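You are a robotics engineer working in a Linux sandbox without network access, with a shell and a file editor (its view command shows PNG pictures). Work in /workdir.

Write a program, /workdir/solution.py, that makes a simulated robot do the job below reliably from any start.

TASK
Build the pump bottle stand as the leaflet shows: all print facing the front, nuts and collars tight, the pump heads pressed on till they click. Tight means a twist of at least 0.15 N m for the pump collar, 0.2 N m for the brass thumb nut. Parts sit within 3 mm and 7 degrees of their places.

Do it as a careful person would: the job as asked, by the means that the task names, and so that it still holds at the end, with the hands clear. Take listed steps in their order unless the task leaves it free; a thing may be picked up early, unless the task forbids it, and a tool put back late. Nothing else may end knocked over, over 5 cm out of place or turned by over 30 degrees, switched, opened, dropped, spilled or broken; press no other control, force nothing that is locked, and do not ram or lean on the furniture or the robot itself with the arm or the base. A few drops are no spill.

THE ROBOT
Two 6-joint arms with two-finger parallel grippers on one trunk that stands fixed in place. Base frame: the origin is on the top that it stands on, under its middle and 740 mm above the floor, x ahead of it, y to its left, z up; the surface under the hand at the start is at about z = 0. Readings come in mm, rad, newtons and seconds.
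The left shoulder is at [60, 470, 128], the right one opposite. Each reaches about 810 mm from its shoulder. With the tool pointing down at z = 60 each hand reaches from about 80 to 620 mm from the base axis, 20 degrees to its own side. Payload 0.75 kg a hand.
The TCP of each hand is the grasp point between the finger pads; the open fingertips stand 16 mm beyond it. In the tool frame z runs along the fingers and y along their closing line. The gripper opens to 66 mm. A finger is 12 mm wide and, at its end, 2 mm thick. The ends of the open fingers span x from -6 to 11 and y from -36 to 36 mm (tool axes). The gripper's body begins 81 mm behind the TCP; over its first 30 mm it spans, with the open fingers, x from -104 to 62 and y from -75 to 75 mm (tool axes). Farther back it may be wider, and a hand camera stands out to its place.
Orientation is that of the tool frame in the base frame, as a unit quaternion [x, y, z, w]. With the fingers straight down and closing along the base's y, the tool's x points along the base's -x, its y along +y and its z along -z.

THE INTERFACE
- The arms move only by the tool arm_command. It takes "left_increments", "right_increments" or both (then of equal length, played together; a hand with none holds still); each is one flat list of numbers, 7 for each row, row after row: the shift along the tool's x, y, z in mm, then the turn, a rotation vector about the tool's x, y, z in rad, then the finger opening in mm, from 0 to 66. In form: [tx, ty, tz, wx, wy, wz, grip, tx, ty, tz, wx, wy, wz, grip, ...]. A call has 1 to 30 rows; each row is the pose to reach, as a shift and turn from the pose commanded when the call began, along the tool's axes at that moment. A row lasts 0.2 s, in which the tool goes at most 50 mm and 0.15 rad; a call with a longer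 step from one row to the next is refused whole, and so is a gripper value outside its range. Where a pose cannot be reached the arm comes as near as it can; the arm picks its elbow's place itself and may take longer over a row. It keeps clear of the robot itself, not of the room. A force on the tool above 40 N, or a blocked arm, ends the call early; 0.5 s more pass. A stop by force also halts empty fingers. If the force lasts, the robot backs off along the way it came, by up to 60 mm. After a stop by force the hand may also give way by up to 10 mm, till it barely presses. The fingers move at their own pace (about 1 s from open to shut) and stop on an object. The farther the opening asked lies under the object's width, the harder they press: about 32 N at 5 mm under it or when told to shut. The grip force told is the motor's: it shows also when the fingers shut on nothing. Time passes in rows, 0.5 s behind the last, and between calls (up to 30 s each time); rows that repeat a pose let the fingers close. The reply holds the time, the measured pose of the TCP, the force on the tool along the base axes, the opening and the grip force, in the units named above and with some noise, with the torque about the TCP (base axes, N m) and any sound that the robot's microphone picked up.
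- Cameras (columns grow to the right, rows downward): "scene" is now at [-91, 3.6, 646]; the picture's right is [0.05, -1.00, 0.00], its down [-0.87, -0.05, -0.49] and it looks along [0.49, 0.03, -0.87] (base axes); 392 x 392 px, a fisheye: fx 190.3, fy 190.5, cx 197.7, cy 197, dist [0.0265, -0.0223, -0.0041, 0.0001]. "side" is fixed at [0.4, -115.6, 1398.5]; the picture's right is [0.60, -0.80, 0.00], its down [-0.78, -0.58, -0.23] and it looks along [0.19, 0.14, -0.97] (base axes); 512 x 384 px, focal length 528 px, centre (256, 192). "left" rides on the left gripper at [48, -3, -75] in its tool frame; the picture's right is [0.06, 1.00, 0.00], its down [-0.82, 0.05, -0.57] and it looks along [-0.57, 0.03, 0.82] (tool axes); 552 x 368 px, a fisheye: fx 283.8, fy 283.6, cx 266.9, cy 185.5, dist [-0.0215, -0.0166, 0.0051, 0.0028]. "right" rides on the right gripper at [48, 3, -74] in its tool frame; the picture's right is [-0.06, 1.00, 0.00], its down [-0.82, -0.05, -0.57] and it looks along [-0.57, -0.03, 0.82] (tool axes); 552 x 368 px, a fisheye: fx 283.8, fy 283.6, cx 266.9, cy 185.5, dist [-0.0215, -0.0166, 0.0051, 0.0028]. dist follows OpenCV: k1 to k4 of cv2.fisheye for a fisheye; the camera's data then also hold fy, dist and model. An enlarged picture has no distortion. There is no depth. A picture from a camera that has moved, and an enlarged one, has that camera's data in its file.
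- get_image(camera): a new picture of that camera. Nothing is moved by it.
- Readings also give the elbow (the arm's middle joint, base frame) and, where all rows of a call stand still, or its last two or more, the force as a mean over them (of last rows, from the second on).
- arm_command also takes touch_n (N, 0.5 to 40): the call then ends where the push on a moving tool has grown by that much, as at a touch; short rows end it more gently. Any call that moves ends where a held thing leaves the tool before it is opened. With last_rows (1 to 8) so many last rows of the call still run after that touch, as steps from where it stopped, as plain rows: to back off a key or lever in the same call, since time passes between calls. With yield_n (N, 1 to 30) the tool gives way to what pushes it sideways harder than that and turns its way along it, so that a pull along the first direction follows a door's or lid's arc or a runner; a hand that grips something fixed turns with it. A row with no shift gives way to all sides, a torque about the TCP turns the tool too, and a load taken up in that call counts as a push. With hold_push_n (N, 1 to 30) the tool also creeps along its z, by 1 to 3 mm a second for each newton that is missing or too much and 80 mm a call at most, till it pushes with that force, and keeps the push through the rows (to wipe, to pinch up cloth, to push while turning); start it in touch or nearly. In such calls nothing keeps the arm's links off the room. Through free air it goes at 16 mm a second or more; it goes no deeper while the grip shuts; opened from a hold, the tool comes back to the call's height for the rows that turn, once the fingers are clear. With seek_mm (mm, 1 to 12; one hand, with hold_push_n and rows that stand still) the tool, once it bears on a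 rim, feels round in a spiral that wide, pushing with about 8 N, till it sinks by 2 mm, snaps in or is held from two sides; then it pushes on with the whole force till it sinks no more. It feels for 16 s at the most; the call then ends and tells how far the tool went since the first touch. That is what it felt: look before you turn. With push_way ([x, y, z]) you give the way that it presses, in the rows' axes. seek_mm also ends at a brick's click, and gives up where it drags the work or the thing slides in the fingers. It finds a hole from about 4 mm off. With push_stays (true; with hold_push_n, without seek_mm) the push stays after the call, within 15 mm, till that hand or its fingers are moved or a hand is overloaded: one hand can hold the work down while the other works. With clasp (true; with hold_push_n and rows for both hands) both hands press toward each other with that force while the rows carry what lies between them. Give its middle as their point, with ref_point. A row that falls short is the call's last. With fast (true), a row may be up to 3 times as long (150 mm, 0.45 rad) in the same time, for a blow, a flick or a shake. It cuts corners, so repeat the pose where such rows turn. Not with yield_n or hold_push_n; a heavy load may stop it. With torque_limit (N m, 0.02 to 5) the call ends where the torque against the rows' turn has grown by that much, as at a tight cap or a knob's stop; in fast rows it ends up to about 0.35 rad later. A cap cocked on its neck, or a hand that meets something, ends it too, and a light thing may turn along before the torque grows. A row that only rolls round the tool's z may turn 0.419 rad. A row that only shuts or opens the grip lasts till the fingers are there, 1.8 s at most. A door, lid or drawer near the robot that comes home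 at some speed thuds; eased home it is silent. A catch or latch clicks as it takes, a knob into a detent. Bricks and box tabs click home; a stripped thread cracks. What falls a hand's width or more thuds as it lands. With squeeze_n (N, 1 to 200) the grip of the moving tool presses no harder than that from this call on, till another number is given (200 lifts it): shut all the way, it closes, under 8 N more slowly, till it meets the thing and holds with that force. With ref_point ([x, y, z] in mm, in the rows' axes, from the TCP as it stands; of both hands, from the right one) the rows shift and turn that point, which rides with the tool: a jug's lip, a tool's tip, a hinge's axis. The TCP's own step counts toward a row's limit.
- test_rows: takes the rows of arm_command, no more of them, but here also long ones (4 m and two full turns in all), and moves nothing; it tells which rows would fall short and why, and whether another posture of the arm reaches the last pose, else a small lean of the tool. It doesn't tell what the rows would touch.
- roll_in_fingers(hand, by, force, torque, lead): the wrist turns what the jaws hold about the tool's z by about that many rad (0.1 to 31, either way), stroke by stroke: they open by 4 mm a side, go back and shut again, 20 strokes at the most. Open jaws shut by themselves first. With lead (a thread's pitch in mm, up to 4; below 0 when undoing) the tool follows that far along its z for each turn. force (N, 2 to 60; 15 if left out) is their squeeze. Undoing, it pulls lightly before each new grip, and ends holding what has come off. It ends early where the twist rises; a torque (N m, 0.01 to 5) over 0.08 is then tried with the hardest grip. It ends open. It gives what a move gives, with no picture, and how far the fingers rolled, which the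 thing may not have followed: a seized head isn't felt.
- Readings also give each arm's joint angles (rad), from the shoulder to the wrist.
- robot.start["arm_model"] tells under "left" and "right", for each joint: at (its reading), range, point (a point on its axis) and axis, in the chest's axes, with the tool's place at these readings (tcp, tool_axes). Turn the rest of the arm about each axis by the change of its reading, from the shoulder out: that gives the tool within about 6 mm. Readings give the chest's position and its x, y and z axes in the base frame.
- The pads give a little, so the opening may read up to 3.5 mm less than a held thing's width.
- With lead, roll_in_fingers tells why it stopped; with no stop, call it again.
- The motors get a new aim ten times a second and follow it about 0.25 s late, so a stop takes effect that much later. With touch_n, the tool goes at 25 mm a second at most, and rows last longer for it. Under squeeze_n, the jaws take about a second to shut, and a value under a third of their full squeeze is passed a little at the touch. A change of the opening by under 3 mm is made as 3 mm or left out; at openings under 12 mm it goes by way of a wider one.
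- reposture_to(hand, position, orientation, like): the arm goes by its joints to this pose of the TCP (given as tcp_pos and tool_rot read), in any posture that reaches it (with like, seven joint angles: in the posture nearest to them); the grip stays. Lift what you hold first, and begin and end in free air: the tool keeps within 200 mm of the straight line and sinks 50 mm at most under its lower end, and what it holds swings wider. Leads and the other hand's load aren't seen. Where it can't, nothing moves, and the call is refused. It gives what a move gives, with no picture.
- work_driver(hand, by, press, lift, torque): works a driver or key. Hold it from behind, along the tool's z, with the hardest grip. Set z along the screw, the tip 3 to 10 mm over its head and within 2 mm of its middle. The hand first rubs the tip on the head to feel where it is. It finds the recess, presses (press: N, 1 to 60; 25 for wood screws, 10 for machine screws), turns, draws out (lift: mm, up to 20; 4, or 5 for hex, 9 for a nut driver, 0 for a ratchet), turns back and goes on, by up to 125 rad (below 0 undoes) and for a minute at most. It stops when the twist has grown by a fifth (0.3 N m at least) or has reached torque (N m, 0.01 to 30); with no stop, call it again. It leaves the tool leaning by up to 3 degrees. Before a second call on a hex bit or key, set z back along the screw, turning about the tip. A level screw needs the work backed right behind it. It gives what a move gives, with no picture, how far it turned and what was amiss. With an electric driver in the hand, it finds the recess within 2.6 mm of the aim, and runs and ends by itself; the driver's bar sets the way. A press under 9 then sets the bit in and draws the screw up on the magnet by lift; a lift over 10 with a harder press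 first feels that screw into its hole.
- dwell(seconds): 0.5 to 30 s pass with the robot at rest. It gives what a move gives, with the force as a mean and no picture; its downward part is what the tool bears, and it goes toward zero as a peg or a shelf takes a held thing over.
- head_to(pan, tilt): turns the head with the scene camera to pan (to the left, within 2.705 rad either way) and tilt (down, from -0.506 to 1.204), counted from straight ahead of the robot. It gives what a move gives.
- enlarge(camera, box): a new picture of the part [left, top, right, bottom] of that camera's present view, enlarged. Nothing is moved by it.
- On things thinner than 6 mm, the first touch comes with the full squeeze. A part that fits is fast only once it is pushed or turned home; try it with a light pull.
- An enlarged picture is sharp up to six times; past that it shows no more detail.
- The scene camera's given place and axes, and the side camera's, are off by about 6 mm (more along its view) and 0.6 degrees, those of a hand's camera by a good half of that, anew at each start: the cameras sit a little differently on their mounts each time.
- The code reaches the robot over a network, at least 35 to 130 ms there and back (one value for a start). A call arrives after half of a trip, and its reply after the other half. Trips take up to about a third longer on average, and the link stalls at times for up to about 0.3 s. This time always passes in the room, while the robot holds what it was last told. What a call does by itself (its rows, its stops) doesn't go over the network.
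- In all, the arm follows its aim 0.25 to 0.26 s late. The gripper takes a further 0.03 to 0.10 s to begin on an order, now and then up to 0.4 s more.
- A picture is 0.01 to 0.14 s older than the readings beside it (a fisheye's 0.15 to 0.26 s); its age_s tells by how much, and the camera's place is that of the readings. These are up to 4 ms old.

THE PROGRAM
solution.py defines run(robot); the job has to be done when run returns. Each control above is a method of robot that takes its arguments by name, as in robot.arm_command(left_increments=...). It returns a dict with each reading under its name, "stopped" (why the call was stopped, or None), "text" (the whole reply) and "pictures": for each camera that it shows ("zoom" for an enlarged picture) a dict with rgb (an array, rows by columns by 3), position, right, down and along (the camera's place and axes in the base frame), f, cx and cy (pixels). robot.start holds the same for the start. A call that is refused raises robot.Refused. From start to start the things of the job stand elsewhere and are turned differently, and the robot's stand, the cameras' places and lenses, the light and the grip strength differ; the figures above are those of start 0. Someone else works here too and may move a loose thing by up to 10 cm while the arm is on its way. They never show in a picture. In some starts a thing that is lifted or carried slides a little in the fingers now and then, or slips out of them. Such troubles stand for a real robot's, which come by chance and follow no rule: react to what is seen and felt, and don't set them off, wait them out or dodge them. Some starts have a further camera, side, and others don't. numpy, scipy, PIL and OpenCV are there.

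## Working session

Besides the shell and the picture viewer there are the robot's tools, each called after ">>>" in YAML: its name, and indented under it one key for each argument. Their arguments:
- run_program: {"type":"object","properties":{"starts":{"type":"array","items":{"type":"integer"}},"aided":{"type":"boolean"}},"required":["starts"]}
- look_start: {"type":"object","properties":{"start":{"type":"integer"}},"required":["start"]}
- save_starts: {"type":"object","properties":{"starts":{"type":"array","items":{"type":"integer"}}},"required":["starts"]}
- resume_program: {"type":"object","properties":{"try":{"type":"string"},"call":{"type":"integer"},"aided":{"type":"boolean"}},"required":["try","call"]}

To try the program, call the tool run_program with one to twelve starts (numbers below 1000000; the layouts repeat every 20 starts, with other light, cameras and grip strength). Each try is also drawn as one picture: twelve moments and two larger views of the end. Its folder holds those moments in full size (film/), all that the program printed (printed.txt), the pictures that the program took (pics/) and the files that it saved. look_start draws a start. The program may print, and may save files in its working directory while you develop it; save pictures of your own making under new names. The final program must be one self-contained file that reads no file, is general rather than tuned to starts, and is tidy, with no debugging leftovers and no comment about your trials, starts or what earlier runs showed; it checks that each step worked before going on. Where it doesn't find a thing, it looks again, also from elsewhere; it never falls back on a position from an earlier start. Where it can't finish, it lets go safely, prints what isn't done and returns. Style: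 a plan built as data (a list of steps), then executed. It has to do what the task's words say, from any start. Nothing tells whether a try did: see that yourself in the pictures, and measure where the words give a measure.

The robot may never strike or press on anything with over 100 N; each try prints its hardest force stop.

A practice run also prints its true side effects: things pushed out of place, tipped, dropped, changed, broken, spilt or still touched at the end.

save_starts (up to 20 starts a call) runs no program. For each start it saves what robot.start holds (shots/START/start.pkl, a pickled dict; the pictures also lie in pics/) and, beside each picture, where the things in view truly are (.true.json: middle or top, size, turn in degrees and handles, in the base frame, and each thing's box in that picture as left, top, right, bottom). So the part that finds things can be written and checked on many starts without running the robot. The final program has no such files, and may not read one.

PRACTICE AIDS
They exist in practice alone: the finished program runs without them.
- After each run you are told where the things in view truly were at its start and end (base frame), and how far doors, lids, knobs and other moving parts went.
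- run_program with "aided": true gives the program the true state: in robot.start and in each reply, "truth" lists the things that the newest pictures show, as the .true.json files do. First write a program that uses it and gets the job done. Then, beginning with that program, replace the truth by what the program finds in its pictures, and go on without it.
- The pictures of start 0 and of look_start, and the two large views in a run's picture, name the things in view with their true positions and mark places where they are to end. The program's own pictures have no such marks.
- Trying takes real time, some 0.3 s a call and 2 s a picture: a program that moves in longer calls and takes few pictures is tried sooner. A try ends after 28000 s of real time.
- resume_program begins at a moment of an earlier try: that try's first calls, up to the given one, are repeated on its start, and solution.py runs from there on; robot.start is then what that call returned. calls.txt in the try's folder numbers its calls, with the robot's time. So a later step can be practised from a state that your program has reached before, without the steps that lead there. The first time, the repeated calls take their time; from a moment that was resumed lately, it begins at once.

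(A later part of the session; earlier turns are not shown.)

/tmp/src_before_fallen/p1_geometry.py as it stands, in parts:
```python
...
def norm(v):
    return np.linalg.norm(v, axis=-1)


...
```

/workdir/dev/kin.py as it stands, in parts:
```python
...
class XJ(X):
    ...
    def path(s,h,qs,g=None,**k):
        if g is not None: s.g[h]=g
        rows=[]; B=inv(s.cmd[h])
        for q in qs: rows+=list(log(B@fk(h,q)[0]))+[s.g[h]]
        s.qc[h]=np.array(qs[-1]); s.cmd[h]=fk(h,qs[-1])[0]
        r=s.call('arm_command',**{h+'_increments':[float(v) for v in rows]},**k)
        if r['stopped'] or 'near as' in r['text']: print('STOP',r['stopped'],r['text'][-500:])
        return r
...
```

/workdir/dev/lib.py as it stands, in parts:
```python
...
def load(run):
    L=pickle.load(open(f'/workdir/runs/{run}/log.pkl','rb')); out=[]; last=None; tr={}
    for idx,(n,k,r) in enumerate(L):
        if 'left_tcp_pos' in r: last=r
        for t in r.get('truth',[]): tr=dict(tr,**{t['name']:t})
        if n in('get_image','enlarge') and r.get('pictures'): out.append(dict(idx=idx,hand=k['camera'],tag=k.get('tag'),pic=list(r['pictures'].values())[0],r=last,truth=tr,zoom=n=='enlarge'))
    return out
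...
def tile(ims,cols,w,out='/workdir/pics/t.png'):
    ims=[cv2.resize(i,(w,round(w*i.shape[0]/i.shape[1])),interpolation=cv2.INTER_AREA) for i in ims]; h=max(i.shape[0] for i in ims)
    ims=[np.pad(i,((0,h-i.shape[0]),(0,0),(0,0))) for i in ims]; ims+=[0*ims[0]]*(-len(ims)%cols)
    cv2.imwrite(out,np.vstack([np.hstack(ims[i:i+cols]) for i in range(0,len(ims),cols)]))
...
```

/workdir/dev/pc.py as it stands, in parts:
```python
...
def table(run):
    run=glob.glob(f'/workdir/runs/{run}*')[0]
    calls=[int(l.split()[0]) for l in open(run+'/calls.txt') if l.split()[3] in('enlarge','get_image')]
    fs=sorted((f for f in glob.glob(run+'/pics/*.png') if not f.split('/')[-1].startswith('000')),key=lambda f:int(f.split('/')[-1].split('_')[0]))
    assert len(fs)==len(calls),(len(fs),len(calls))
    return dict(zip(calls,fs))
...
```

>>> run_program:
  starts: [2000,2001,2002,2003,2004,2005,2006,2007,2008,2009,2010,2011]

```text
start 2000: the program ran to its end; ended at 1702 s after 808 calls; force stops 0; side effects: none; picture: runs/063_start2000/film.png
truly, at the start (base frame, mm): bottle stand middle [267.0, 8.0, 62.0], turned 158.0 degrees; shampoo bottle middle [380.0, 325.0, 65.0], turned -93.0 degrees; shampoo sign middle [201.0, 266.0, 17.0], turned -93.0 degrees; pump body middle [393.0, -185.0, 72.0], turned -89.0 degrees; conditioner bottle middle [375.0, 241.0, 65.0], turned -93.0 degrees; conditioner sign middle [209.0, 406.0, 17.0], turned -93.0 degrees; pump body middle [394.0, -255.0, 72.0], turned -89.0 degrees; body wash bottle middle [385.0, 409.0, 65.0], turned -93.0 degrees; body wash sign middle [205.0, 336.0, 17.0], turned -93.0 degrees; pump body middle [395.0, -325.0, 72.0], turned -89.0 degrees; locking bar middle [280.0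, 331.0, 18.0], turned -93.0 degrees; pump collar middle [258.0, -187.0, 13.0], turned -89.0 degrees; pump head middle [317.0, -186.0, 17.0], turned -89.0 degrees; pump collar middle [259.0, -257.0, 13.0], turned -89.0 degrees; pump head middle [318.0, -256.0, 17.0], turned -89.0 degrees; pump collar middle [260.0, -327.0, 13.0], turned -89.0 degrees
truly, at the end (base frame, mm): bottle stand middle [245.0, -5.0, 62.0], turned 161.0 degrees; shampoo bottle middle [304.0, -26.0, 69.0], turned 160.0 degrees; shampoo sign middle [316.0, 10.0, 21.0], turned 160.0 degrees; pump body middle [186.0, 15.0, 96.0], turned -71.0 degrees; conditioner bottle middle [245.0, -6.0, 69.0], turned 160.0 degrees; conditioner sign middle [258.0, 30.0, 21.0], turned 160.0 degrees; pump body middle [304.0, -26.0, 96.0], turned -69.0 degrees; body wash bottle middle [186.0, 15.0, 69.0], turned 160.0 degrees; body wash sign middle [199.0, 51.0, 21.0], turned 161.0 degrees; pump body middle [245.0, -5.0, 96.0], turned -52.0 degrees; locking bar middle [245.0, -5.0, 110.0], turned -20.0 degrees; pump collar middle [245.0, -6.0, 128.0], turned -86.0 degrees; pump head middle [308.0, -16.0, 163.0], turned 160.0 degrees; pump collar middle [304.0, -26.0, 128.0], turned -33.0 degrees; pump head middle [248.0, 5.0, 162.0], turned 161.0 degrees; pump collar middle [186.0, 15.0, 128.0], turned -29.0 degrees
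shampoo pump body: the shampoo pump body does not sit right
Done.

start 2001: the program ran to its end; ended at 1666 s after 775 calls; force stops 0; side effects: none; picture: runs/063_start2001/film.png
truly, at the start (base frame, mm): bottle stand middle [326.0, 76.0, 62.0], turned -119.0 degrees; shampoo bottle middle [400.0, 385.0, 65.0], turned 72.0 degrees; shampoo sign middle [217.0, 309.0, 17.0], turned -90.0 degrees; pump body middle [440.0, -150.0, 72.0], turned -90.0 degrees; conditioner bottle middle [396.0, 267.0, 65.0], turned 171.0 degrees; conditioner sign middle [218.0, 449.0, 17.0], turned -90.0 degrees; pump body middle [440.0, -220.0, 72.0], turned -90.0 degrees; body wash bottle middle [393.0, 462.0, 65.0], turned -90.0 degrees; body wash sign middle [218.0, 379.0, 17.0], turned -90.0 degrees; pump body middle [440.0, -290.0, 72.0], turned -90.0 degrees; locking bar middle [293.0, 379.0, 18.0], turned -90.0 degrees; pump collar middle [305.0, -150.0, 13.0], turned -90.0 degrees; pump head middle [364.0, -150.0, 17.0], turned -90.0 degrees; pump collar middle [305.0, -220.0, 13.0], turned -90.0 degrees; pump head middle [364.0, -220.0, 17.0], turned -90.0 degrees; pump collar middle [305.0, -290.0, 13.0], turned -90.0 degrees
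truly, at the end (base frame, mm): bottle stand middle [241.0, 2.0, 62.0], turned 157.0 degrees; shampoo bottle middle [299.0, -22.0, 69.0], turned 156.0 degrees; shampoo sign middle [313.0, 13.0, 21.0], turned 157.0 degrees; pump body middle [184.0, 25.0, 96.0], turned -71.0 degrees; conditioner bottle middle [241.0, 1.0, 69.0], turned 156.0 degrees; conditioner sign middle [256.0, 36.0, 21.0], turned 158.0 degrees; pump body middle [298.0, -22.0, 96.0], turned -56.0 degrees; body wash bottle middle [184.0, 25.0, 69.0], turned 156.0 degrees; body wash sign middle [199.0, 61.0, 21.0], turned 157.0 degrees; pump body middle [241.0, 1.0, 96.0], turned -55.0 degrees; locking bar middle [241.0, 2.0, 110.0], turned -23.0 degrees; pump collar middle [241.0, 1.0, 128.0], turned -31.0 degrees; pump head middle [302.0, -12.0, 163.0], turned 157.0 degrees; pump collar middle [299.0, -22.0, 128.0], turned -24.0 degrees; pump head middle [245.0, 11.0, 163.0], turned 157.0 degrees; pump collar middle [184.0, 25.0, 128.0], turned -30.0 degrees
Done.

start 2002: the program ran to its end; ended at 1920 s after 945 calls; force stops 1, the hardest at 40 N; side effects: none; picture: runs/063_start2002/film.png
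truly, at the start (base frame, mm): bottle stand middle [307.0, -96.0, 62.0], turned -93.0 degrees; shampoo bottle middle [396.0, 245.0, 65.0], turned -83.0 degrees; shampoo sign middle [232.0, 153.0, 17.0], turned -83.0 degrees; pump body middle [440.0, -300.0, 72.0], turned -90.0 degrees; conditioner bottle middle [389.0, 177.0, 65.0], turned -83.0 degrees; conditioner sign middle [214.0, 292.0, 17.0], turned -83.0 degrees; pump body middle [440.0, -370.0, 72.0], turned -90.0 degrees; body wash bottle middle [386.0, 328.0, 65.0], turned -83.0 degrees; body wash sign middle [223.0, 223.0, 17.0], turned -83.0 degrees; pump body middle [440.0, -440.0, 72.0], turned -90.0 degrees; locking bar middle [297.0, 232.0, 18.0], turned -83.0 degrees; pump collar middle [305.0, -300.0, 13.0], turned -90.0 degrees; pump head middle [364.0, -300.0, 17.0], turned -90.0 degrees; pump collar middle [305.0, -370.0, 13.0], turned -90.0 degrees; pump head middle [364.0, -370.0, 17.0], turned -90.0 degrees; pump collar middle [305.0, -440.0, 13.0], turned -90.0 degrees
truly, at the end (base frame, mm): bottle stand middle [238.0, -10.0, 62.0], turned 161.0 degrees; shampoo bottle middle [296.0, -31.0, 69.0], turned 160.0 degrees; shampoo sign middle [309.0, 6.0, 21.0], turned 161.0 degrees; conditioner bottle middle [237.0, -11.0, 69.0], turned 160.0 degrees; conditioner sign middle [250.0, 25.0, 21.0], turned 161.0 degrees; pump body middle [179.0, 10.0, 96.0], turned -34.0 degrees; body wash bottle middle [179.0, 9.0, 69.0], turned 160.0 degrees; body wash sign middle [191.0, 46.0, 21.0], turned 161.0 degrees; pump body middle [238.0, -10.0, 96.0], turned -9.0 degrees; locking bar middle [237.0, -10.0, 110.0], turned -19.0 degrees; pump collar middle [296.0, -31.0, 128.0], turned -88.0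 degrees; pump head middle [300.0, -20.0, 163.0], turned 161.0 degrees; pump collar middle [179.0, 9.0, 128.0], turned -27.0 degrees; pump head middle [241.0, 0.0, 163.0], turned 162.0 degrees; pump collar middle [237.0, -10.0, 128.0], turned -68.0 degrees; pump head middle [182.0, 20.0, 162.0], turned 161.0 degrees
Done.

start 2003: the program ran to its end; ended at 1827 s after 862 calls; force stops 0; side effects: none; picture: runs/063_start2003/film.png
truly, at the start (base frame, mm): bottle stand middle [258.0, 15.0, 62.0], turned -86.0 degrees; shampoo bottle middle [383.0, 330.0, 65.0], turned -91.0 degrees; shampoo sign middle [207.0, 263.0, 17.0], turned -91.0 degrees; pump body middle [390.0, -200.0, 72.0], turned -90.0 degrees; conditioner bottle middle [382.0, 246.0, 65.0], turned -91.0 degrees; conditioner sign middle [209.0, 403.0, 17.0], turned -91.0 degrees; pump body middle [390.0, -270.0, 72.0], turned -90.0 degrees; body wash bottle middle [385.0, 414.0, 65.0], turned -91.0 degrees; body wash sign middle [208.0, 333.0, 17.0], turned -91.0 degrees; pump body middle [390.0, -340.0, 72.0], turned -90.0 degrees; locking bar middle [283.0, 332.0, 18.0], turned -91.0 degrees; pump collar middle [255.0, -200.0, 13.0], turned -90.0 degrees; pump head middle [314.0, -200.0, 17.0], turned -90.0 degrees; pump collar middle [255.0, -270.0, 13.0], turned -90.0 degrees; pump head middle [314.0, -270.0, 17.0], turned -90.0 degrees; pump collar middle [255.0, -340.0, 13.0], turned -90.0 degrees
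truly, at the end (base frame, mm): bottle stand middle [244.0, -10.0, 62.0], turned 160.0 degrees; shampoo bottle middle [303.0, -31.0, 69.0], turned 159.0 degrees; shampoo sign middle [316.0, 5.0, 21.0], turned 160.0 degrees; pump body middle [303.0, -30.0, 96.0], turned -66.0 degrees; conditioner bottle middle [244.0, -10.0, 69.0], turned 159.0 degrees; conditioner sign middle [257.0, 26.0, 21.0], turned 160.0 degrees; pump body middle [185.0, 12.0, 96.0], turned -56.0 degrees; body wash bottle middle [186.0, 12.0, 69.0], turned 159.0 degrees; body wash sign middle [199.0, 48.0, 21.0], turned 160.0 degrees; pump body middle [244.0, -10.0, 96.0], turned -35.0 degrees; locking bar middle [244.0, -8.0, 110.0], turned -20.0 degrees; pump collar middle [303.0, -31.0, 128.0], turned -88.0 degrees; pump head middle [189.0, 22.0, 162.0], turned 160.0 degrees; pump collar middle [244.0, -10.0, 128.0], turned -28.0 degrees; pump head middle [247.0, 0.0, 162.0], turned 160.0 degrees; pump collar middle [186.0, 12.0, 128.0], turned -29.0 degrees
Done.

start 2004: the program ran to its end; ended at 1942 s after 879 calls; force stops 0; side effects: none; picture: runs/063_start2004/film.png
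truly, at the start (base frame, mm): bottle stand middle [288.0, 33.0, 62.0], turned -91.0 degrees; shampoo bottle middle [425.0, 325.0, 65.0], turned -90.0 degrees; shampoo sign middle [250.0, 255.0, 17.0], turned -90.0 degrees; pump body middle [440.0, -200.0, 72.0], turned -90.0 degrees; conditioner bottle middle [426.0, 261.0, 65.0], turned 22.0 degrees; conditioner sign middle [250.0, 395.0, 17.0], turned -90.0 degrees; pump body middle [440.0, -270.0, 72.0], turned -90.0 degrees; body wash bottle middle [425.0, 409.0, 65.0], turned -90.0 degrees; body wash sign middle [250.0, 325.0, 17.0], turned -90.0 degrees; pump body middle [440.0, -340.0, 72.0], turned -90.0 degrees; locking bar middle [325.0, 325.0, 18.0], turned -90.0 degrees; pump collar middle [305.0, -200.0, 13.0], turned -90.0 degrees; pump head middle [364.0, -200.0, 17.0], turned -90.0 degrees; pump collar middle [305.0, -270.0, 13.0], turned -90.0 degrees; pump head middle [364.0, -270.0, 17.0], turned -90.0 degrees; pump collar middle [305.0, -340.0, 13.0], turned -90.0 degrees
truly, at the end (base frame, mm): bottle stand middle [235.0, -1.0, 62.0], turned 161.0 degrees; shampoo bottle middle [294.0, -22.0, 69.0], turned 160.0 degrees; shampoo sign middle [306.0, 15.0, 21.0], turned 161.0 degrees; pump body middle [294.0, -22.0, 96.0], turned -50.0 degrees; conditioner bottle middle [235.0, -1.0, 69.0], turned 160.0 degrees; conditioner sign middle [247.0, 35.0, 21.0], turned 161.0 degrees; pump body middle [235.0, -1.0, 96.0], turned -51.0 degrees; body wash bottle middle [177.0, 19.0, 69.0], turned 160.0 degrees; body wash sign middle [189.0, 55.0, 21.0], turned 161.0 degrees; pump body middle [177.0, 19.0, 96.0], turned -37.0 degrees; locking bar middle [234.0, -1.0, 110.0], turned -19.0 degrees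; pump collar middle [235.0, -1.0, 128.0], turned -28.0 degrees; pump head middle [298.0, -11.0, 163.0], turned 161.0 degrees; pump collar middle [294.0, -22.0, 128.0], turned -25.0 degrees; pump head middle [180.0, 30.0, 162.0], turned 161.0 degrees; pump collar middle [177.0, 19.0, 128.0], turned -28.0 degrees
conditioner bottle: the conditioner bottle is not seen on the stand
Done.

start 2005: the program ran to its end; ended at 1852 s after 915 calls; force stops 1, the hardest at 40 N; side effects: none; picture: runs/063_start2005/film.png
truly, at the start (base frame, mm): bottle stand middle [297.0, 18.0, 62.0], turned -61.0 degrees; shampoo bottle middle [408.0, 341.0, 65.0], turned -71.0 degrees; shampoo sign middle [223.0, 253.0, 17.0], turned -88.0 degrees; pump body middle [440.0, -200.0, 72.0], turned -90.0 degrees; conditioner bottle middle [398.0, 245.0, 65.0], turned -88.0 degrees; conditioner sign middle [218.0, 393.0, 17.0], turned -88.0 degrees; pump body middle [440.0, -270.0, 72.0], turned -90.0 degrees; body wash bottle middle [393.0, 413.0, 65.0], turned -88.0 degrees; body wash sign middle [220.0, 323.0, 17.0], turned -88.0 degrees; pump body middle [440.0, -340.0, 72.0], turned -90.0 degrees; locking bar middle [295.0, 326.0, 18.0], turned -88.0 degrees; pump collar middle [305.0, -200.0, 13.0], turned -90.0 degrees; pump head middle [364.0, -200.0, 17.0], turned -90.0 degrees; pump collar middle [305.0, -270.0, 13.0], turned -90.0 degrees; pump head middle [364.0, -270.0, 17.0], turned -90.0 degrees; pump collar middle [305.0, -340.0, 13.0], turned -90.0 degrees
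truly, at the end (base frame, mm): bottle stand middle [232.0, -7.0, 62.0], turned 159.0 degrees; shampoo bottle middle [290.0, -30.0, 69.0], turned 158.0 degrees; shampoo sign middle [303.0, 6.0, 21.0], turned 159.0 degrees; pump body middle [290.0, -30.0, 96.0], turned -53.0 degrees; conditioner bottle middle [232.0, -7.0, 69.0], turned 158.0 degrees; conditioner sign middle [245.0, 29.0, 21.0], turned 159.0 degrees; pump body middle [174.0, 16.0, 96.0], turned -67.0 degrees; body wash bottle middle [174.0, 16.0, 69.0], turned 158.0 degrees; body wash sign middle [187.0, 51.0, 21.0], turned 159.0 degrees; pump body middle [232.0, -7.0, 96.0], turned -38.0 degrees; locking bar middle [232.0, -6.0, 110.0], turned -21.0 degrees; pump collar middle [290.0, -30.0, 128.0], turned -34.0 degrees; pump head middle [294.0, -20.0, 164.0], turned 158.0 degrees; pump collar middle [232.0, -7.0, 128.0], turned -33.0 degrees; pump head middle [235.0, 3.0, 163.0], turned 159.0 degrees; pump collar middle [174.0, 16.0, 128.0], turned -39.0 degrees
stand: the left arm was stopped on its way
Done.

start 2006: the program ran to its end; ended at 1820 s after 876 calls; force stops 0; side effects: none; picture: runs/063_start2006/film.png
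truly, at the start (base frame, mm): bottle stand middle [341.0, 9.0, 62.0], turned -99.0 degrees; shampoo bottle middle [413.0, 327.0, 65.0], turned -91.0 degrees; shampoo sign middle [237.0, 260.0, 17.0], turned -91.0 degrees; pump body middle [440.0, -200.0, 72.0], turned -90.0 degrees; conditioner bottle middle [412.0, 243.0, 65.0], turned -91.0 degrees; conditioner sign middle [239.0, 399.0, 17.0], turned -91.0 degrees; pump body middle [440.0, -270.0, 72.0], turned -90.0 degrees; body wash bottle middle [415.0, 411.0, 65.0], turned -91.0 degrees; body wash sign middle [238.0, 329.0, 17.0], turned -91.0 degrees; pump body middle [440.0, -340.0, 72.0], turned -90.0 degrees; locking bar middle [313.0, 328.0, 18.0], turned -91.0 degrees; pump collar middle [305.0, -200.0, 13.0], turned -90.0 degrees; pump head middle [364.0, -200.0, 17.0], turned -90.0 degrees; pump collar middle [305.0, -270.0, 13.0], turned -90.0 degrees; pump head middle [364.0, -270.0, 17.0], turned -90.0 degrees; pump collar middle [305.0, -340.0, 13.0], turned -90.0 degrees
truly, at the end (base frame, mm): bottle stand middle [239.0, -12.0, 62.0], turned 156.0 degrees; shampoo bottle middle [296.0, -37.0, 69.0], turned 155.0 degrees; shampoo sign middle [311.0, -3.0, 21.0], turned 156.0 degrees; pump body middle [239.0, -11.0, 96.0], turned -57.0 degrees; conditioner bottle middle [239.0, -12.0, 69.0], turned 155.0 degrees; conditioner sign middle [255.0, 23.0, 21.0], turned 155.0 degrees; pump body middle [296.0, -37.0, 96.0], turned -55.0 degrees; body wash bottle middle [183.0, 14.0, 69.0], turned 155.0 degrees; body wash sign middle [199.0, 48.0, 21.0], turned 156.0 degrees; pump body middle [183.0, 14.0, 96.0], turned -40.0 degrees; locking bar middle [239.0, -11.0, 110.0], turned -24.0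 degrees; pump collar middle [239.0, -12.0, 128.0], turned -141.0 degrees; pump head middle [300.0, -27.0, 162.0], turned 157.0 degrees; pump collar middle [296.0, -37.0, 128.0], turned -31.0 degrees; pump head middle [244.0, -2.0, 163.0], turned 155.0 degrees; pump collar middle [183.0, 14.0, 128.0], turned -35.0 degrees
Done.

start 2007: the program ran to its end; ended at 2093 s after 965 calls; force stops 0; side effects: none; picture: runs/063_start2007/film.png
truly, at the start (base frame, mm): bottle stand middle [334.0, 21.0, 62.0], turned -79.0 degrees; shampoo bottle middle [408.0, 325.0, 65.0], turned -93.0 degrees; shampoo sign middle [229.0, 265.0, 17.0], turned -93.0 degrees; pump body middle [440.0, -200.0, 72.0], turned -90.0 degrees; conditioner bottle middle [403.0, 241.0, 65.0], turned -93.0 degrees; conditioner sign middle [237.0, 405.0, 17.0], turned -93.0 degrees; pump body middle [440.0, -270.0, 72.0], turned -90.0 degrees; body wash bottle middle [413.0, 409.0, 65.0], turned -93.0 degrees; body wash sign middle [233.0, 335.0, 17.0], turned -93.0 degrees; pump body middle [440.0, -340.0, 72.0], turned -90.0 degrees; locking bar middle [308.0, 331.0, 18.0], turned -93.0 degrees; pump collar middle [305.0, -200.0, 13.0], turned -90.0 degrees; pump head middle [364.0, -200.0, 17.0], turned -90.0 degrees; pump collar middle [305.0, -270.0, 13.0], turned -90.0 degrees; pump head middle [364.0, -270.0, 17.0], turned -90.0 degrees; pump collar middle [305.0, -340.0, 13.0], turned -90.0 degrees
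truly, at the end (base frame, mm): bottle stand middle [243.0, -11.0, 62.0], turned 161.0 degrees; shampoo bottle middle [301.0, -32.0, 69.0], turned 160.0 degrees; shampoo sign middle [314.0, 4.0, 21.0], turned 161.0 degrees; pump body middle [302.0, -32.0, 96.0], turned -70.0 degrees; conditioner bottle middle [242.0, -12.0, 69.0], turned 161.0 degrees; conditioner sign middle [256.0, 24.0, 21.0], turned 161.0 degrees; pump body middle [242.0, -11.0, 96.0], turned -51.0 degrees; body wash bottle middle [184.0, 9.0, 69.0], turned 160.0 degrees; body wash sign middle [197.0, 46.0, 21.0], turned 161.0 degrees; pump body middle [184.0, 10.0, 96.0], turned -29.0 degrees; locking bar middle [242.0, -12.0, 110.0], turned -19.0 degrees; pump collar middle [301.0, -32.0, 128.0], turned -110.0 degrees; pump head middle [305.0, -22.0, 163.0], turned 160.0 degrees; pump collar middle [184.0, 9.0, 128.0], turned -35.0 degrees; pump head middle [246.0, -1.0, 163.0], turned 160.0 degrees; pump collar middle [242.0, -12.0, 128.0], turned -27.0 degrees
locking bar: the left arm was stopped on its way
right thumb nut: the right arm was stopped on its way
Done.

start 2008: the program ran to its end; ended at 1745 s after 813 calls; force stops 0; side effects: none; picture: runs/063_start2008/film.png
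truly, at the start (base frame, mm): bottle stand middle [331.0, 15.0, 62.0], turned -143.0 degrees; shampoo bottle middle [387.0, 332.0, 65.0], turned 111.0 degrees; shampoo sign middle [231.0, 257.0, 17.0], turned -89.0 degrees; pump body middle [440.0, -200.0, 72.0], turned -90.0 degrees; conditioner bottle middle [417.0, 225.0, 65.0], turned -33.0 degrees; conditioner sign middle [230.0, 397.0, 17.0], turned -89.0 degrees; pump body middle [440.0, -270.0, 72.0], turned -90.0 degrees; body wash bottle middle [404.0, 413.0, 65.0], turned -89.0 degrees; body wash sign middle [231.0, 327.0, 17.0], turned -89.0 degrees; pump body middle [440.0, -340.0, 72.0], turned -90.0 degrees; locking bar middle [306.0, 328.0, 18.0], turned -89.0 degrees; pump collar middle [305.0, -200.0, 13.0], turned -90.0 degrees; pump head middle [364.0, -200.0, 17.0], turned -90.0 degrees; pump collar middle [305.0, -270.0, 13.0], turned -90.0 degrees; pump head middle [364.0, -270.0, 17.0], turned -90.0 degrees; pump collar middle [305.0, -340.0, 13.0], turned -90.0 degrees
truly, at the end (base frame, mm): bottle stand middle [239.0, -1.0, 62.0], turned 159.0 degrees; shampoo bottle middle [297.0, -23.0, 69.0], turned 159.0 degrees; shampoo sign middle [311.0, 13.0, 21.0], turned 160.0 degrees; pump body middle [239.0, -1.0, 96.0], turned -50.0 degrees; conditioner bottle middle [239.0, -1.0, 69.0], turned 158.0 degrees; conditioner sign middle [253.0, 34.0, 21.0], turned 159.0 degrees; body wash bottle middle [181.0, 21.0, 69.0], turned 159.0 degrees; body wash sign middle [194.0, 56.0, 21.0], turned 159.0 degrees; pump body middle [181.0, 21.0, 96.0], turned -36.0 degrees; locking bar middle [239.0, 0.0, 110.0], turned -20.0 degrees; pump collar middle [297.0, -23.0, 128.0], turned -91.0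 degrees; pump head middle [301.0, -12.0, 162.0], turned 160.0 degrees; pump collar middle [239.0, -1.0, 128.0], turned -30.0 degrees; pump head middle [185.0, 32.0, 162.0], turned 159.0 degrees; pump collar middle [181.0, 21.0, 128.0], turned -29.0 degrees; pump head middle [243.0, 9.0, 162.0], turned 160.0 degrees
Done.

start 2009: the program ran to its end; ended at 1822 s after 855 calls; force stops 1, the hardest at 40 N; side effects: none; picture: runs/063_start2009/film.png
truly, at the start (base frame, mm): bottle stand middle [341.0, 5.0, 62.0], turned 28.0 degrees; shampoo bottle middle [417.0, 315.0, 65.0], turned -92.0 degrees; shampoo sign middle [240.0, 251.0, 17.0], turned -92.0 degrees; pump body middle [440.0, -200.0, 72.0], turned -90.0 degrees; conditioner bottle middle [403.0, 228.0, 65.0], turned 83.0 degrees; conditioner sign middle [244.0, 391.0, 17.0], turned -92.0 degrees; pump body middle [440.0, -270.0, 72.0], turned -90.0 degrees; body wash bottle middle [419.0, 399.0, 65.0], turned -92.0 degrees; body wash sign middle [242.0, 321.0, 17.0], turned -92.0 degrees; pump body middle [440.0, -340.0, 72.0], turned -90.0 degrees; locking bar middle [317.0, 318.0, 18.0], turned -92.0 degrees; pump collar middle [305.0, -200.0, 13.0], turned -90.0 degrees; pump head middle [364.0, -200.0, 17.0], turned -90.0 degrees; pump collar middle [305.0, -270.0, 13.0], turned -90.0 degrees; pump head middle [364.0, -270.0, 17.0], turned -90.0 degrees; pump collar middle [305.0, -340.0, 13.0], turned -90.0 degrees
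truly, at the end (base frame, mm): bottle stand middle [247.0, -10.0, 62.0], turned 159.0 degrees; shampoo bottle middle [305.0, -32.0, 69.0], turned 158.0 degrees; shampoo sign middle [318.0, 4.0, 21.0], turned 159.0 degrees; pump body middle [305.0, -32.0, 96.0], turned -52.0 degrees; conditioner bottle middle [246.0, -10.0, 69.0], turned 158.0 degrees; conditioner sign middle [260.0, 25.0, 21.0], turned 159.0 degrees; pump body middle [246.0, -10.0, 96.0], turned -52.0 degrees; body wash bottle middle [188.0, 12.0, 69.0], turned 159.0 degrees; body wash sign middle [202.0, 47.0, 21.0], turned 159.0 degrees; pump body middle [189.0, 13.0, 96.0], turned -38.0 degrees; locking bar middle [246.0, -9.0, 110.0], turned -21.0 degrees; pump collar middle [305.0, -32.0, 128.0], turned -88.0 degrees; pump head middle [309.0, -22.0, 162.0], turned 159.0 degrees; pump collar middle [188.0, 12.0, 128.0], turned -26.0 degrees; pump head middle [250.0, 0.0, 163.0], turned 160.0 degrees; pump collar middle [246.0, -10.0, 128.0], turned -31.0 degrees
Done.

start 2010: the program ran to its end; ended at 1662 s after 779 calls; force stops 0; side effects: none; picture: runs/063_start2010/film.png
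truly, at the start (base frame, mm): bottle stand middle [267.0, 33.0, 62.0], turned 148.0 degrees; shampoo bottle middle [432.0, 336.0, 65.0], turned -91.0 degrees; shampoo sign middle [256.0, 268.0, 17.0], turned -91.0 degrees; pump body middle [440.0, -200.0, 72.0], turned -90.0 degrees; conditioner bottle middle [431.0, 252.0, 65.0], turned -91.0 degrees; conditioner sign middle [258.0, 408.0, 17.0], turned -91.0 degrees; pump body middle [440.0, -270.0, 72.0], turned -90.0 degrees; body wash bottle middle [433.0, 420.0, 65.0], turned -91.0 degrees; body wash sign middle [257.0, 338.0, 17.0], turned -91.0 degrees; pump body middle [440.0, -340.0, 72.0], turned -90.0 degrees; locking bar middle [332.0, 337.0, 18.0], turned -91.0 degrees; pump collar middle [305.0, -200.0, 13.0], turned -90.0 degrees; pump head middle [364.0, -200.0, 17.0], turned -90.0 degrees; pump collar middle [305.0, -270.0, 13.0], turned -90.0 degrees; pump head middle [364.0, -270.0, 17.0], turned -90.0 degrees; pump collar middle [305.0, -340.0, 13.0], turned -90.0 degrees
truly, at the end (base frame, mm): bottle stand middle [241.0, 7.0, 62.0], turned 162.0 degrees; shampoo bottle middle [300.0, -12.0, 69.0], turned 161.0 degrees; shampoo sign middle [312.0, 24.0, 21.0], turned 162.0 degrees; pump body middle [241.0, 7.0, 96.0], turned -51.0 degrees; conditioner bottle middle [241.0, 7.0, 69.0], turned 161.0 degrees; conditioner sign middle [253.0, 43.0, 21.0], turned 162.0 degrees; pump body middle [301.0, -12.0, 96.0], turned -47.0 degrees; body wash bottle middle [182.0, 26.0, 69.0], turned 161.0 degrees; body wash sign middle [193.0, 62.0, 21.0], turned 162.0 degrees; pump body middle [182.0, 26.0, 96.0], turned -33.0 degrees; locking bar middle [241.0, 8.0, 110.0], turned -18.0 degrees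; pump collar middle [300.0, -12.0, 128.0], turned -86.0 degrees; pump head middle [304.0, -2.0, 162.0], turned 162.0 degrees; pump collar middle [241.0, 7.0, 128.0], turned -31.0 degrees; pump head middle [185.0, 36.0, 162.0], turned 162.0 degrees; pump collar middle [182.0, 26.0, 128.0], turned -25.0 degrees
Done.

start 2011: the program ran to its end; ended at 1777 s after 822 calls; force stops 0; side effects: none; picture: runs/063_start2011/film.png
truly, at the start (base frame, mm): bottle stand middle [262.0, -10.0, 62.0], turned 179.0 degrees; shampoo bottle middle [440.0, 342.0, 65.0], turned 147.0 degrees; shampoo sign middle [250.0, 255.0, 17.0], turned -90.0 degrees; pump body middle [440.0, -200.0, 72.0], turned -90.0 degrees; conditioner bottle middle [425.0, 241.0, 65.0], turned -90.0 degrees; conditioner sign middle [250.0, 395.0, 17.0], turned -90.0 degrees; pump body middle [440.0, -270.0, 72.0], turned -90.0 degrees; body wash bottle middle [425.0, 409.0, 65.0], turned -90.0 degrees; body wash sign middle [250.0, 325.0, 17.0], turned -90.0 degrees; pump body middle [440.0, -340.0, 72.0], turned -90.0 degrees; locking bar middle [325.0, 325.0, 18.0], turned -90.0 degrees; pump collar middle [305.0, -200.0, 13.0], turned -90.0 degrees; pump head middle [364.0, -200.0, 17.0], turned -90.0 degrees; pump collar middle [305.0, -270.0, 13.0], turned -90.0 degrees; pump head middle [364.0, -270.0, 17.0], turned -90.0 degrees; pump collar middle [305.0, -340.0, 13.0], turned -90.0 degrees
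truly, at the end (base frame, mm): bottle stand middle [240.0, -1.0, 62.0], turned 159.0 degrees; shampoo bottle middle [298.0, -23.0, 69.0], turned 159.0 degrees; shampoo sign middle [311.0, 13.0, 21.0], turned 159.0 degrees; pump body middle [240.0, -1.0, 96.0], turned -51.0 degrees; conditioner bottle middle [239.0, -1.0, 69.0], turned 159.0 degrees; conditioner sign middle [253.0, 35.0, 21.0], turned 159.0 degrees; pump body middle [298.0, -23.0, 96.0], turned -51.0 degrees; body wash bottle middle [181.0, 21.0, 69.0], turned 159.0 degrees; body wash sign middle [195.0, 56.0, 21.0], turned 159.0 degrees; pump body middle [181.0, 21.0, 96.0], turned -35.0 degrees; locking bar middle [239.0, 0.0, 110.0], turned -20.0 degrees; pump collar middle [298.0, -23.0, 128.0], turned -90.0 degrees; pump head middle [243.0, 10.0, 163.0], turned 160.0 degrees; pump collar middle [181.0, 21.0, 128.0], turned -30.0 degrees; pump head middle [185.0, 32.0, 162.0], turned 160.0 degrees; pump collar middle [239.0, -1.0, 128.0], turned -31.0 degrees
Done.
```

```bash
cd /workdir; cmp solution.py /tmp/sol_v3.py && echo same; ls runs/063_start2000 runs/063_start2000/film; for d in runs/063*; do echo "== $d"; cat $d/printed.txt; done; python3 -c "
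from PIL import Image; import glob
print(Image.open('runs/063_start2000/film.png').size)
for f in sorted(glob.glob('runs/063_start2000/film/*.png')): print(f,Image.open(f).size)"
```

```text
same
runs/063_start2000:
calls.txt
film
film.png
pics
printed.txt
solution.py

runs/063_start2000/film:
00_0s.png
01_61s.png
02_115s.png
03_171s.png
04_243s.png
05_388s.png
06_549s.png
07_860s.png
08_1005s.png
09_1184s.png
10_1458s.png
11_1702s.png
== runs/063_start2000
shampoo pump body: the shampoo pump body does not sit right
Done.
== runs/063_start2001
Done.
== runs/063_start2002
Done.
== runs/063_start2003
Done.
== runs/063_start2004
conditioner bottle: the conditioner bottle is not seen on the stand
Done.
== runs/063_start2005
stand: the left arm was stopped on its way
Done.
== runs/063_start2006
Done.
== runs/063_start2007
locking bar: the left arm was stopped on its way
right thumb nut: the right arm was stopped on its way
Done.
== runs/063_start2008
Done.
== runs/063_start2009
Done.
== runs/063_start2010
Done.
== runs/063_start2011
Done.
(1280, 1000)
runs/063_start2000/film/00_0s.png (640, 400)
runs/063_start2000/film/01_61s.png (640, 400)
runs/063_start2000/film/02_115s.png (640, 400)
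runs/063_start2000/film/03_171s.png (640, 400)
runs/063_start2000/film/04_243s.png (640, 400)
runs/063_start2000/film/05_388s.png (640, 400)
runs/063_start2000/film/06_549s.png (640, 400)
runs/063_start2000/film/07_860s.png (640, 400)
runs/063_start2000/film/08_1005s.png (640, 400)
runs/063_start2000/film/09_1184s.png (640, 400)
runs/063_start2000/film/10_1458s.png (640, 400)
runs/063_start2000/film/11_1702s.png (640, 400)
```

View /workdir/runs/063_start2007/film.png

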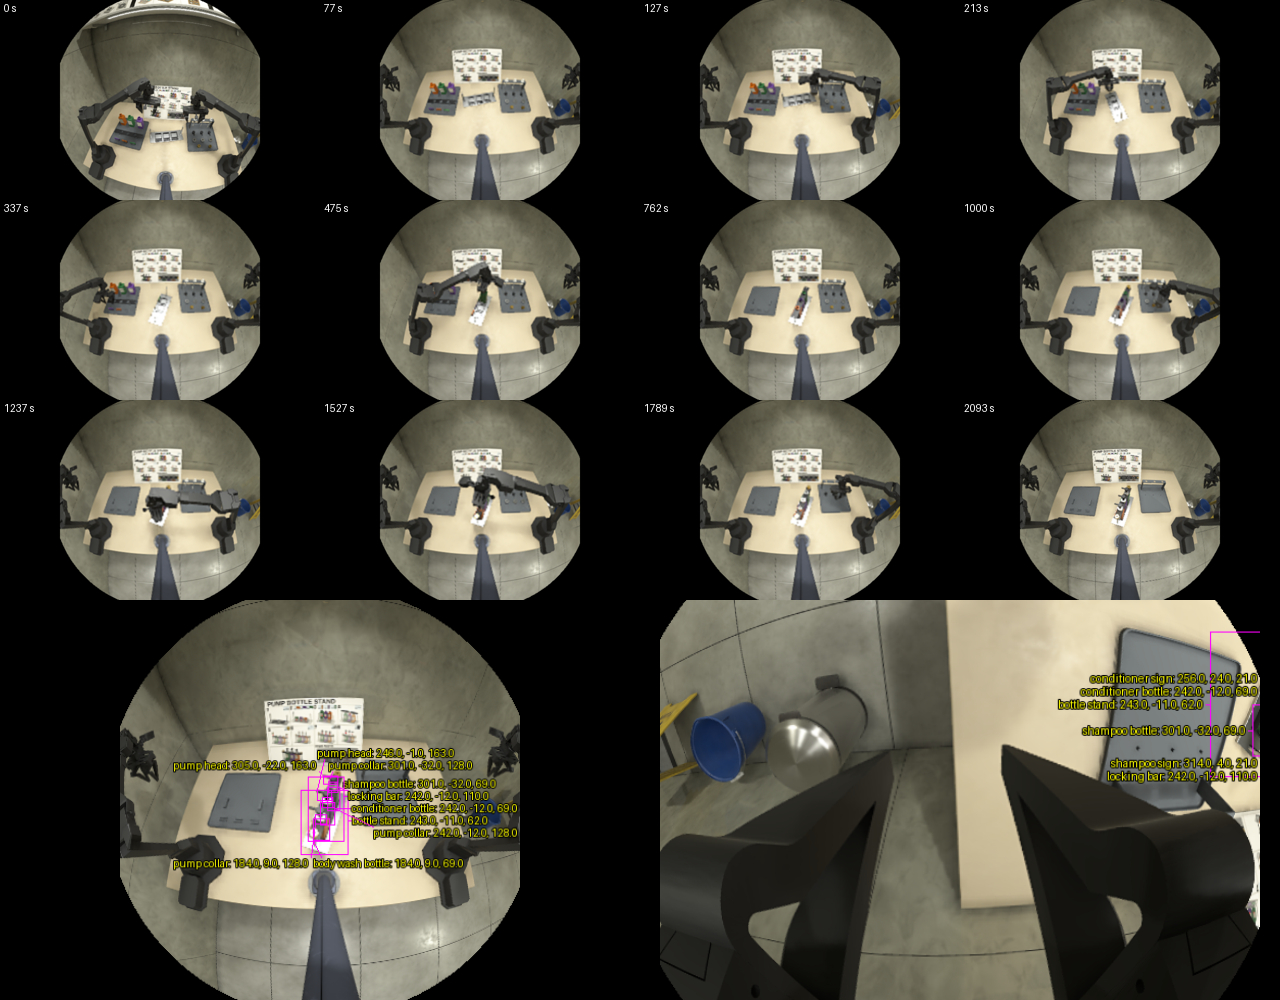

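```bash
cd /workdir; cat dev/pc.py; ls runs/063_start2007/pics | tail -12; ls runs/063_start2007/pics | wc -l; cat $(ls runs/063_start2007/pics/*.json | tail -1); tail -8 runs/063_start2007/calls.txt; head -5 runs/063_start2007/calls.txt
```

```text
"""pc.py RUN cols width call-from call-to : raw pictures of these calls"""
import sys,glob,cv2,numpy as np
sys.path.insert(0,'/workdir/dev')
from lib import tile
def table(run):
    run=glob.glob(f'/workdir/runs/{run}*')[0]
    calls=[int(l.split()[0]) for l in open(run+'/calls.txt') if l.split()[3] in('enlarge','get_image')]
    fs=sorted((f for f in glob.glob(run+'/pics/*.png') if not f.split('/')[-1].startswith('000')),key=lambda f:int(f.split('/')[-1].split('_')[0]))
    assert len(fs)==len(calls),(len(fs),len(calls))
    return dict(zip(calls,fs))
if __name__=='__main__':
    ims=[]; cols,w=int(sys.argv[1]),int(sys.argv[2])
    for spec in sys.argv[3:]:
        run,cs=spec.split(':'); T=table(run)
        for c in cs.split(','):
            a,b=(c.split('-')*2)[:2] if '-' not in c else c.split('-')
            for n in range(int(a),int(b)+1):
                if n in T:
                    im=cv2.imread(T[n]); im=(255*(im/255.)**.75).astype(np.uint8); cv2.putText(im,f'{run[-4:]}:{n}',(8,30),0,1,(0,255,255),2); ims.append(im)
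    tile(ims,cols,w)
971_zoom.json
971_zoom.png
974_zoom.json
974_zoom.png
975_zoom.json
975_zoom.png
990_zoom.json
990_zoom.png
995_zoom.json
995_zoom.png
997_zoom.json
997_zoom.png
476
{"position": [408.4, -338.7, 136.2], "right": [-0.0223, -0.9995, -0.021], "down": [-0.8909, 0.0103, 0.4543], "along": [-0.4538, 0.0288, -0.8907], "f": 977.3, "cx": 285.2, "cy": 375.5, "age_s": 0.193}958 2075.2 s arm_command
959 2076.4 s arm_command
960 2078.1 s arm_command
961 2078.2 s enlarge
962 2084.3 s arm_command
963 2085.3 s arm_command
964 2086.4 s arm_command
965 2092.5 s arm_command
1 1.4 s head_to
2 1.6 s get_image
3 4.0 s reposture_to
4 6.6 s reposture_to
5 6.7 s enlarge
```

```bash
cd /workdir; cat > dev/final.py <<'E'
"""final.py mode RUN... : last close-ups over each nut / the last head"""
import sys,json,glob,cv2,numpy as np
sys.path.insert(0,'/workdir/dev')
from pc import table
from lib import tile
mode=sys.argv[1]; ims=[]
END={2000:(245,-5,161),2001:(241,2,157),2002:(238,-10,161),2003:(244,-10,160),2004:(235,-1,161),2005:(232,-7,159),2006:(239,-12,156),2007:(243,-11,161),2008:(239,-1,159),2009:(247,-10,159),2010:(241,7,162),2011:(240,-1,159)}
for s,(x,y,a) in END.items():
    T=table(f'063_start{s}'); ns=sorted(T); J={n:json.load(open(T[n][:-3]+'json')) for n in ns}
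    if mode=='head': pick=[ns[-1]]
    else:
        pick=[]
        for sgn in(-1,1):
            p=np.array([x+sgn*118*np.cos(np.radians(a)),y+sgn*118*np.sin(np.radians(a)),124])
            c=[]
            for n in ns:
                j=J[n]; d=p-j['position']; r=np.linalg.norm(d)
                if 'zoom' in T[n] and r<190 and d@j['along']/r>0.95: c.append(n)
            c=[n for n in c if n<0.62*ns[-1]]
            pick.append(c[-1])
    for n in pick:
        im=cv2.imread(T[n]); im=(255*(im/255.)**.7).astype(np.uint8); cv2.putText(im,f'{s}:{n}',(8,40),0,1.3,(0,255,255),3); ims.append(im)
tile(ims,int(sys.argv[2]),int(sys.argv[3]))
E
python3 dev/final.py head 4 450 && cp pics/t.png pics/final_heads.png; python3 dev/final.py nut 6 320 && cp pics/t.png pics/final_nuts.png
```

```text
(no output)
```

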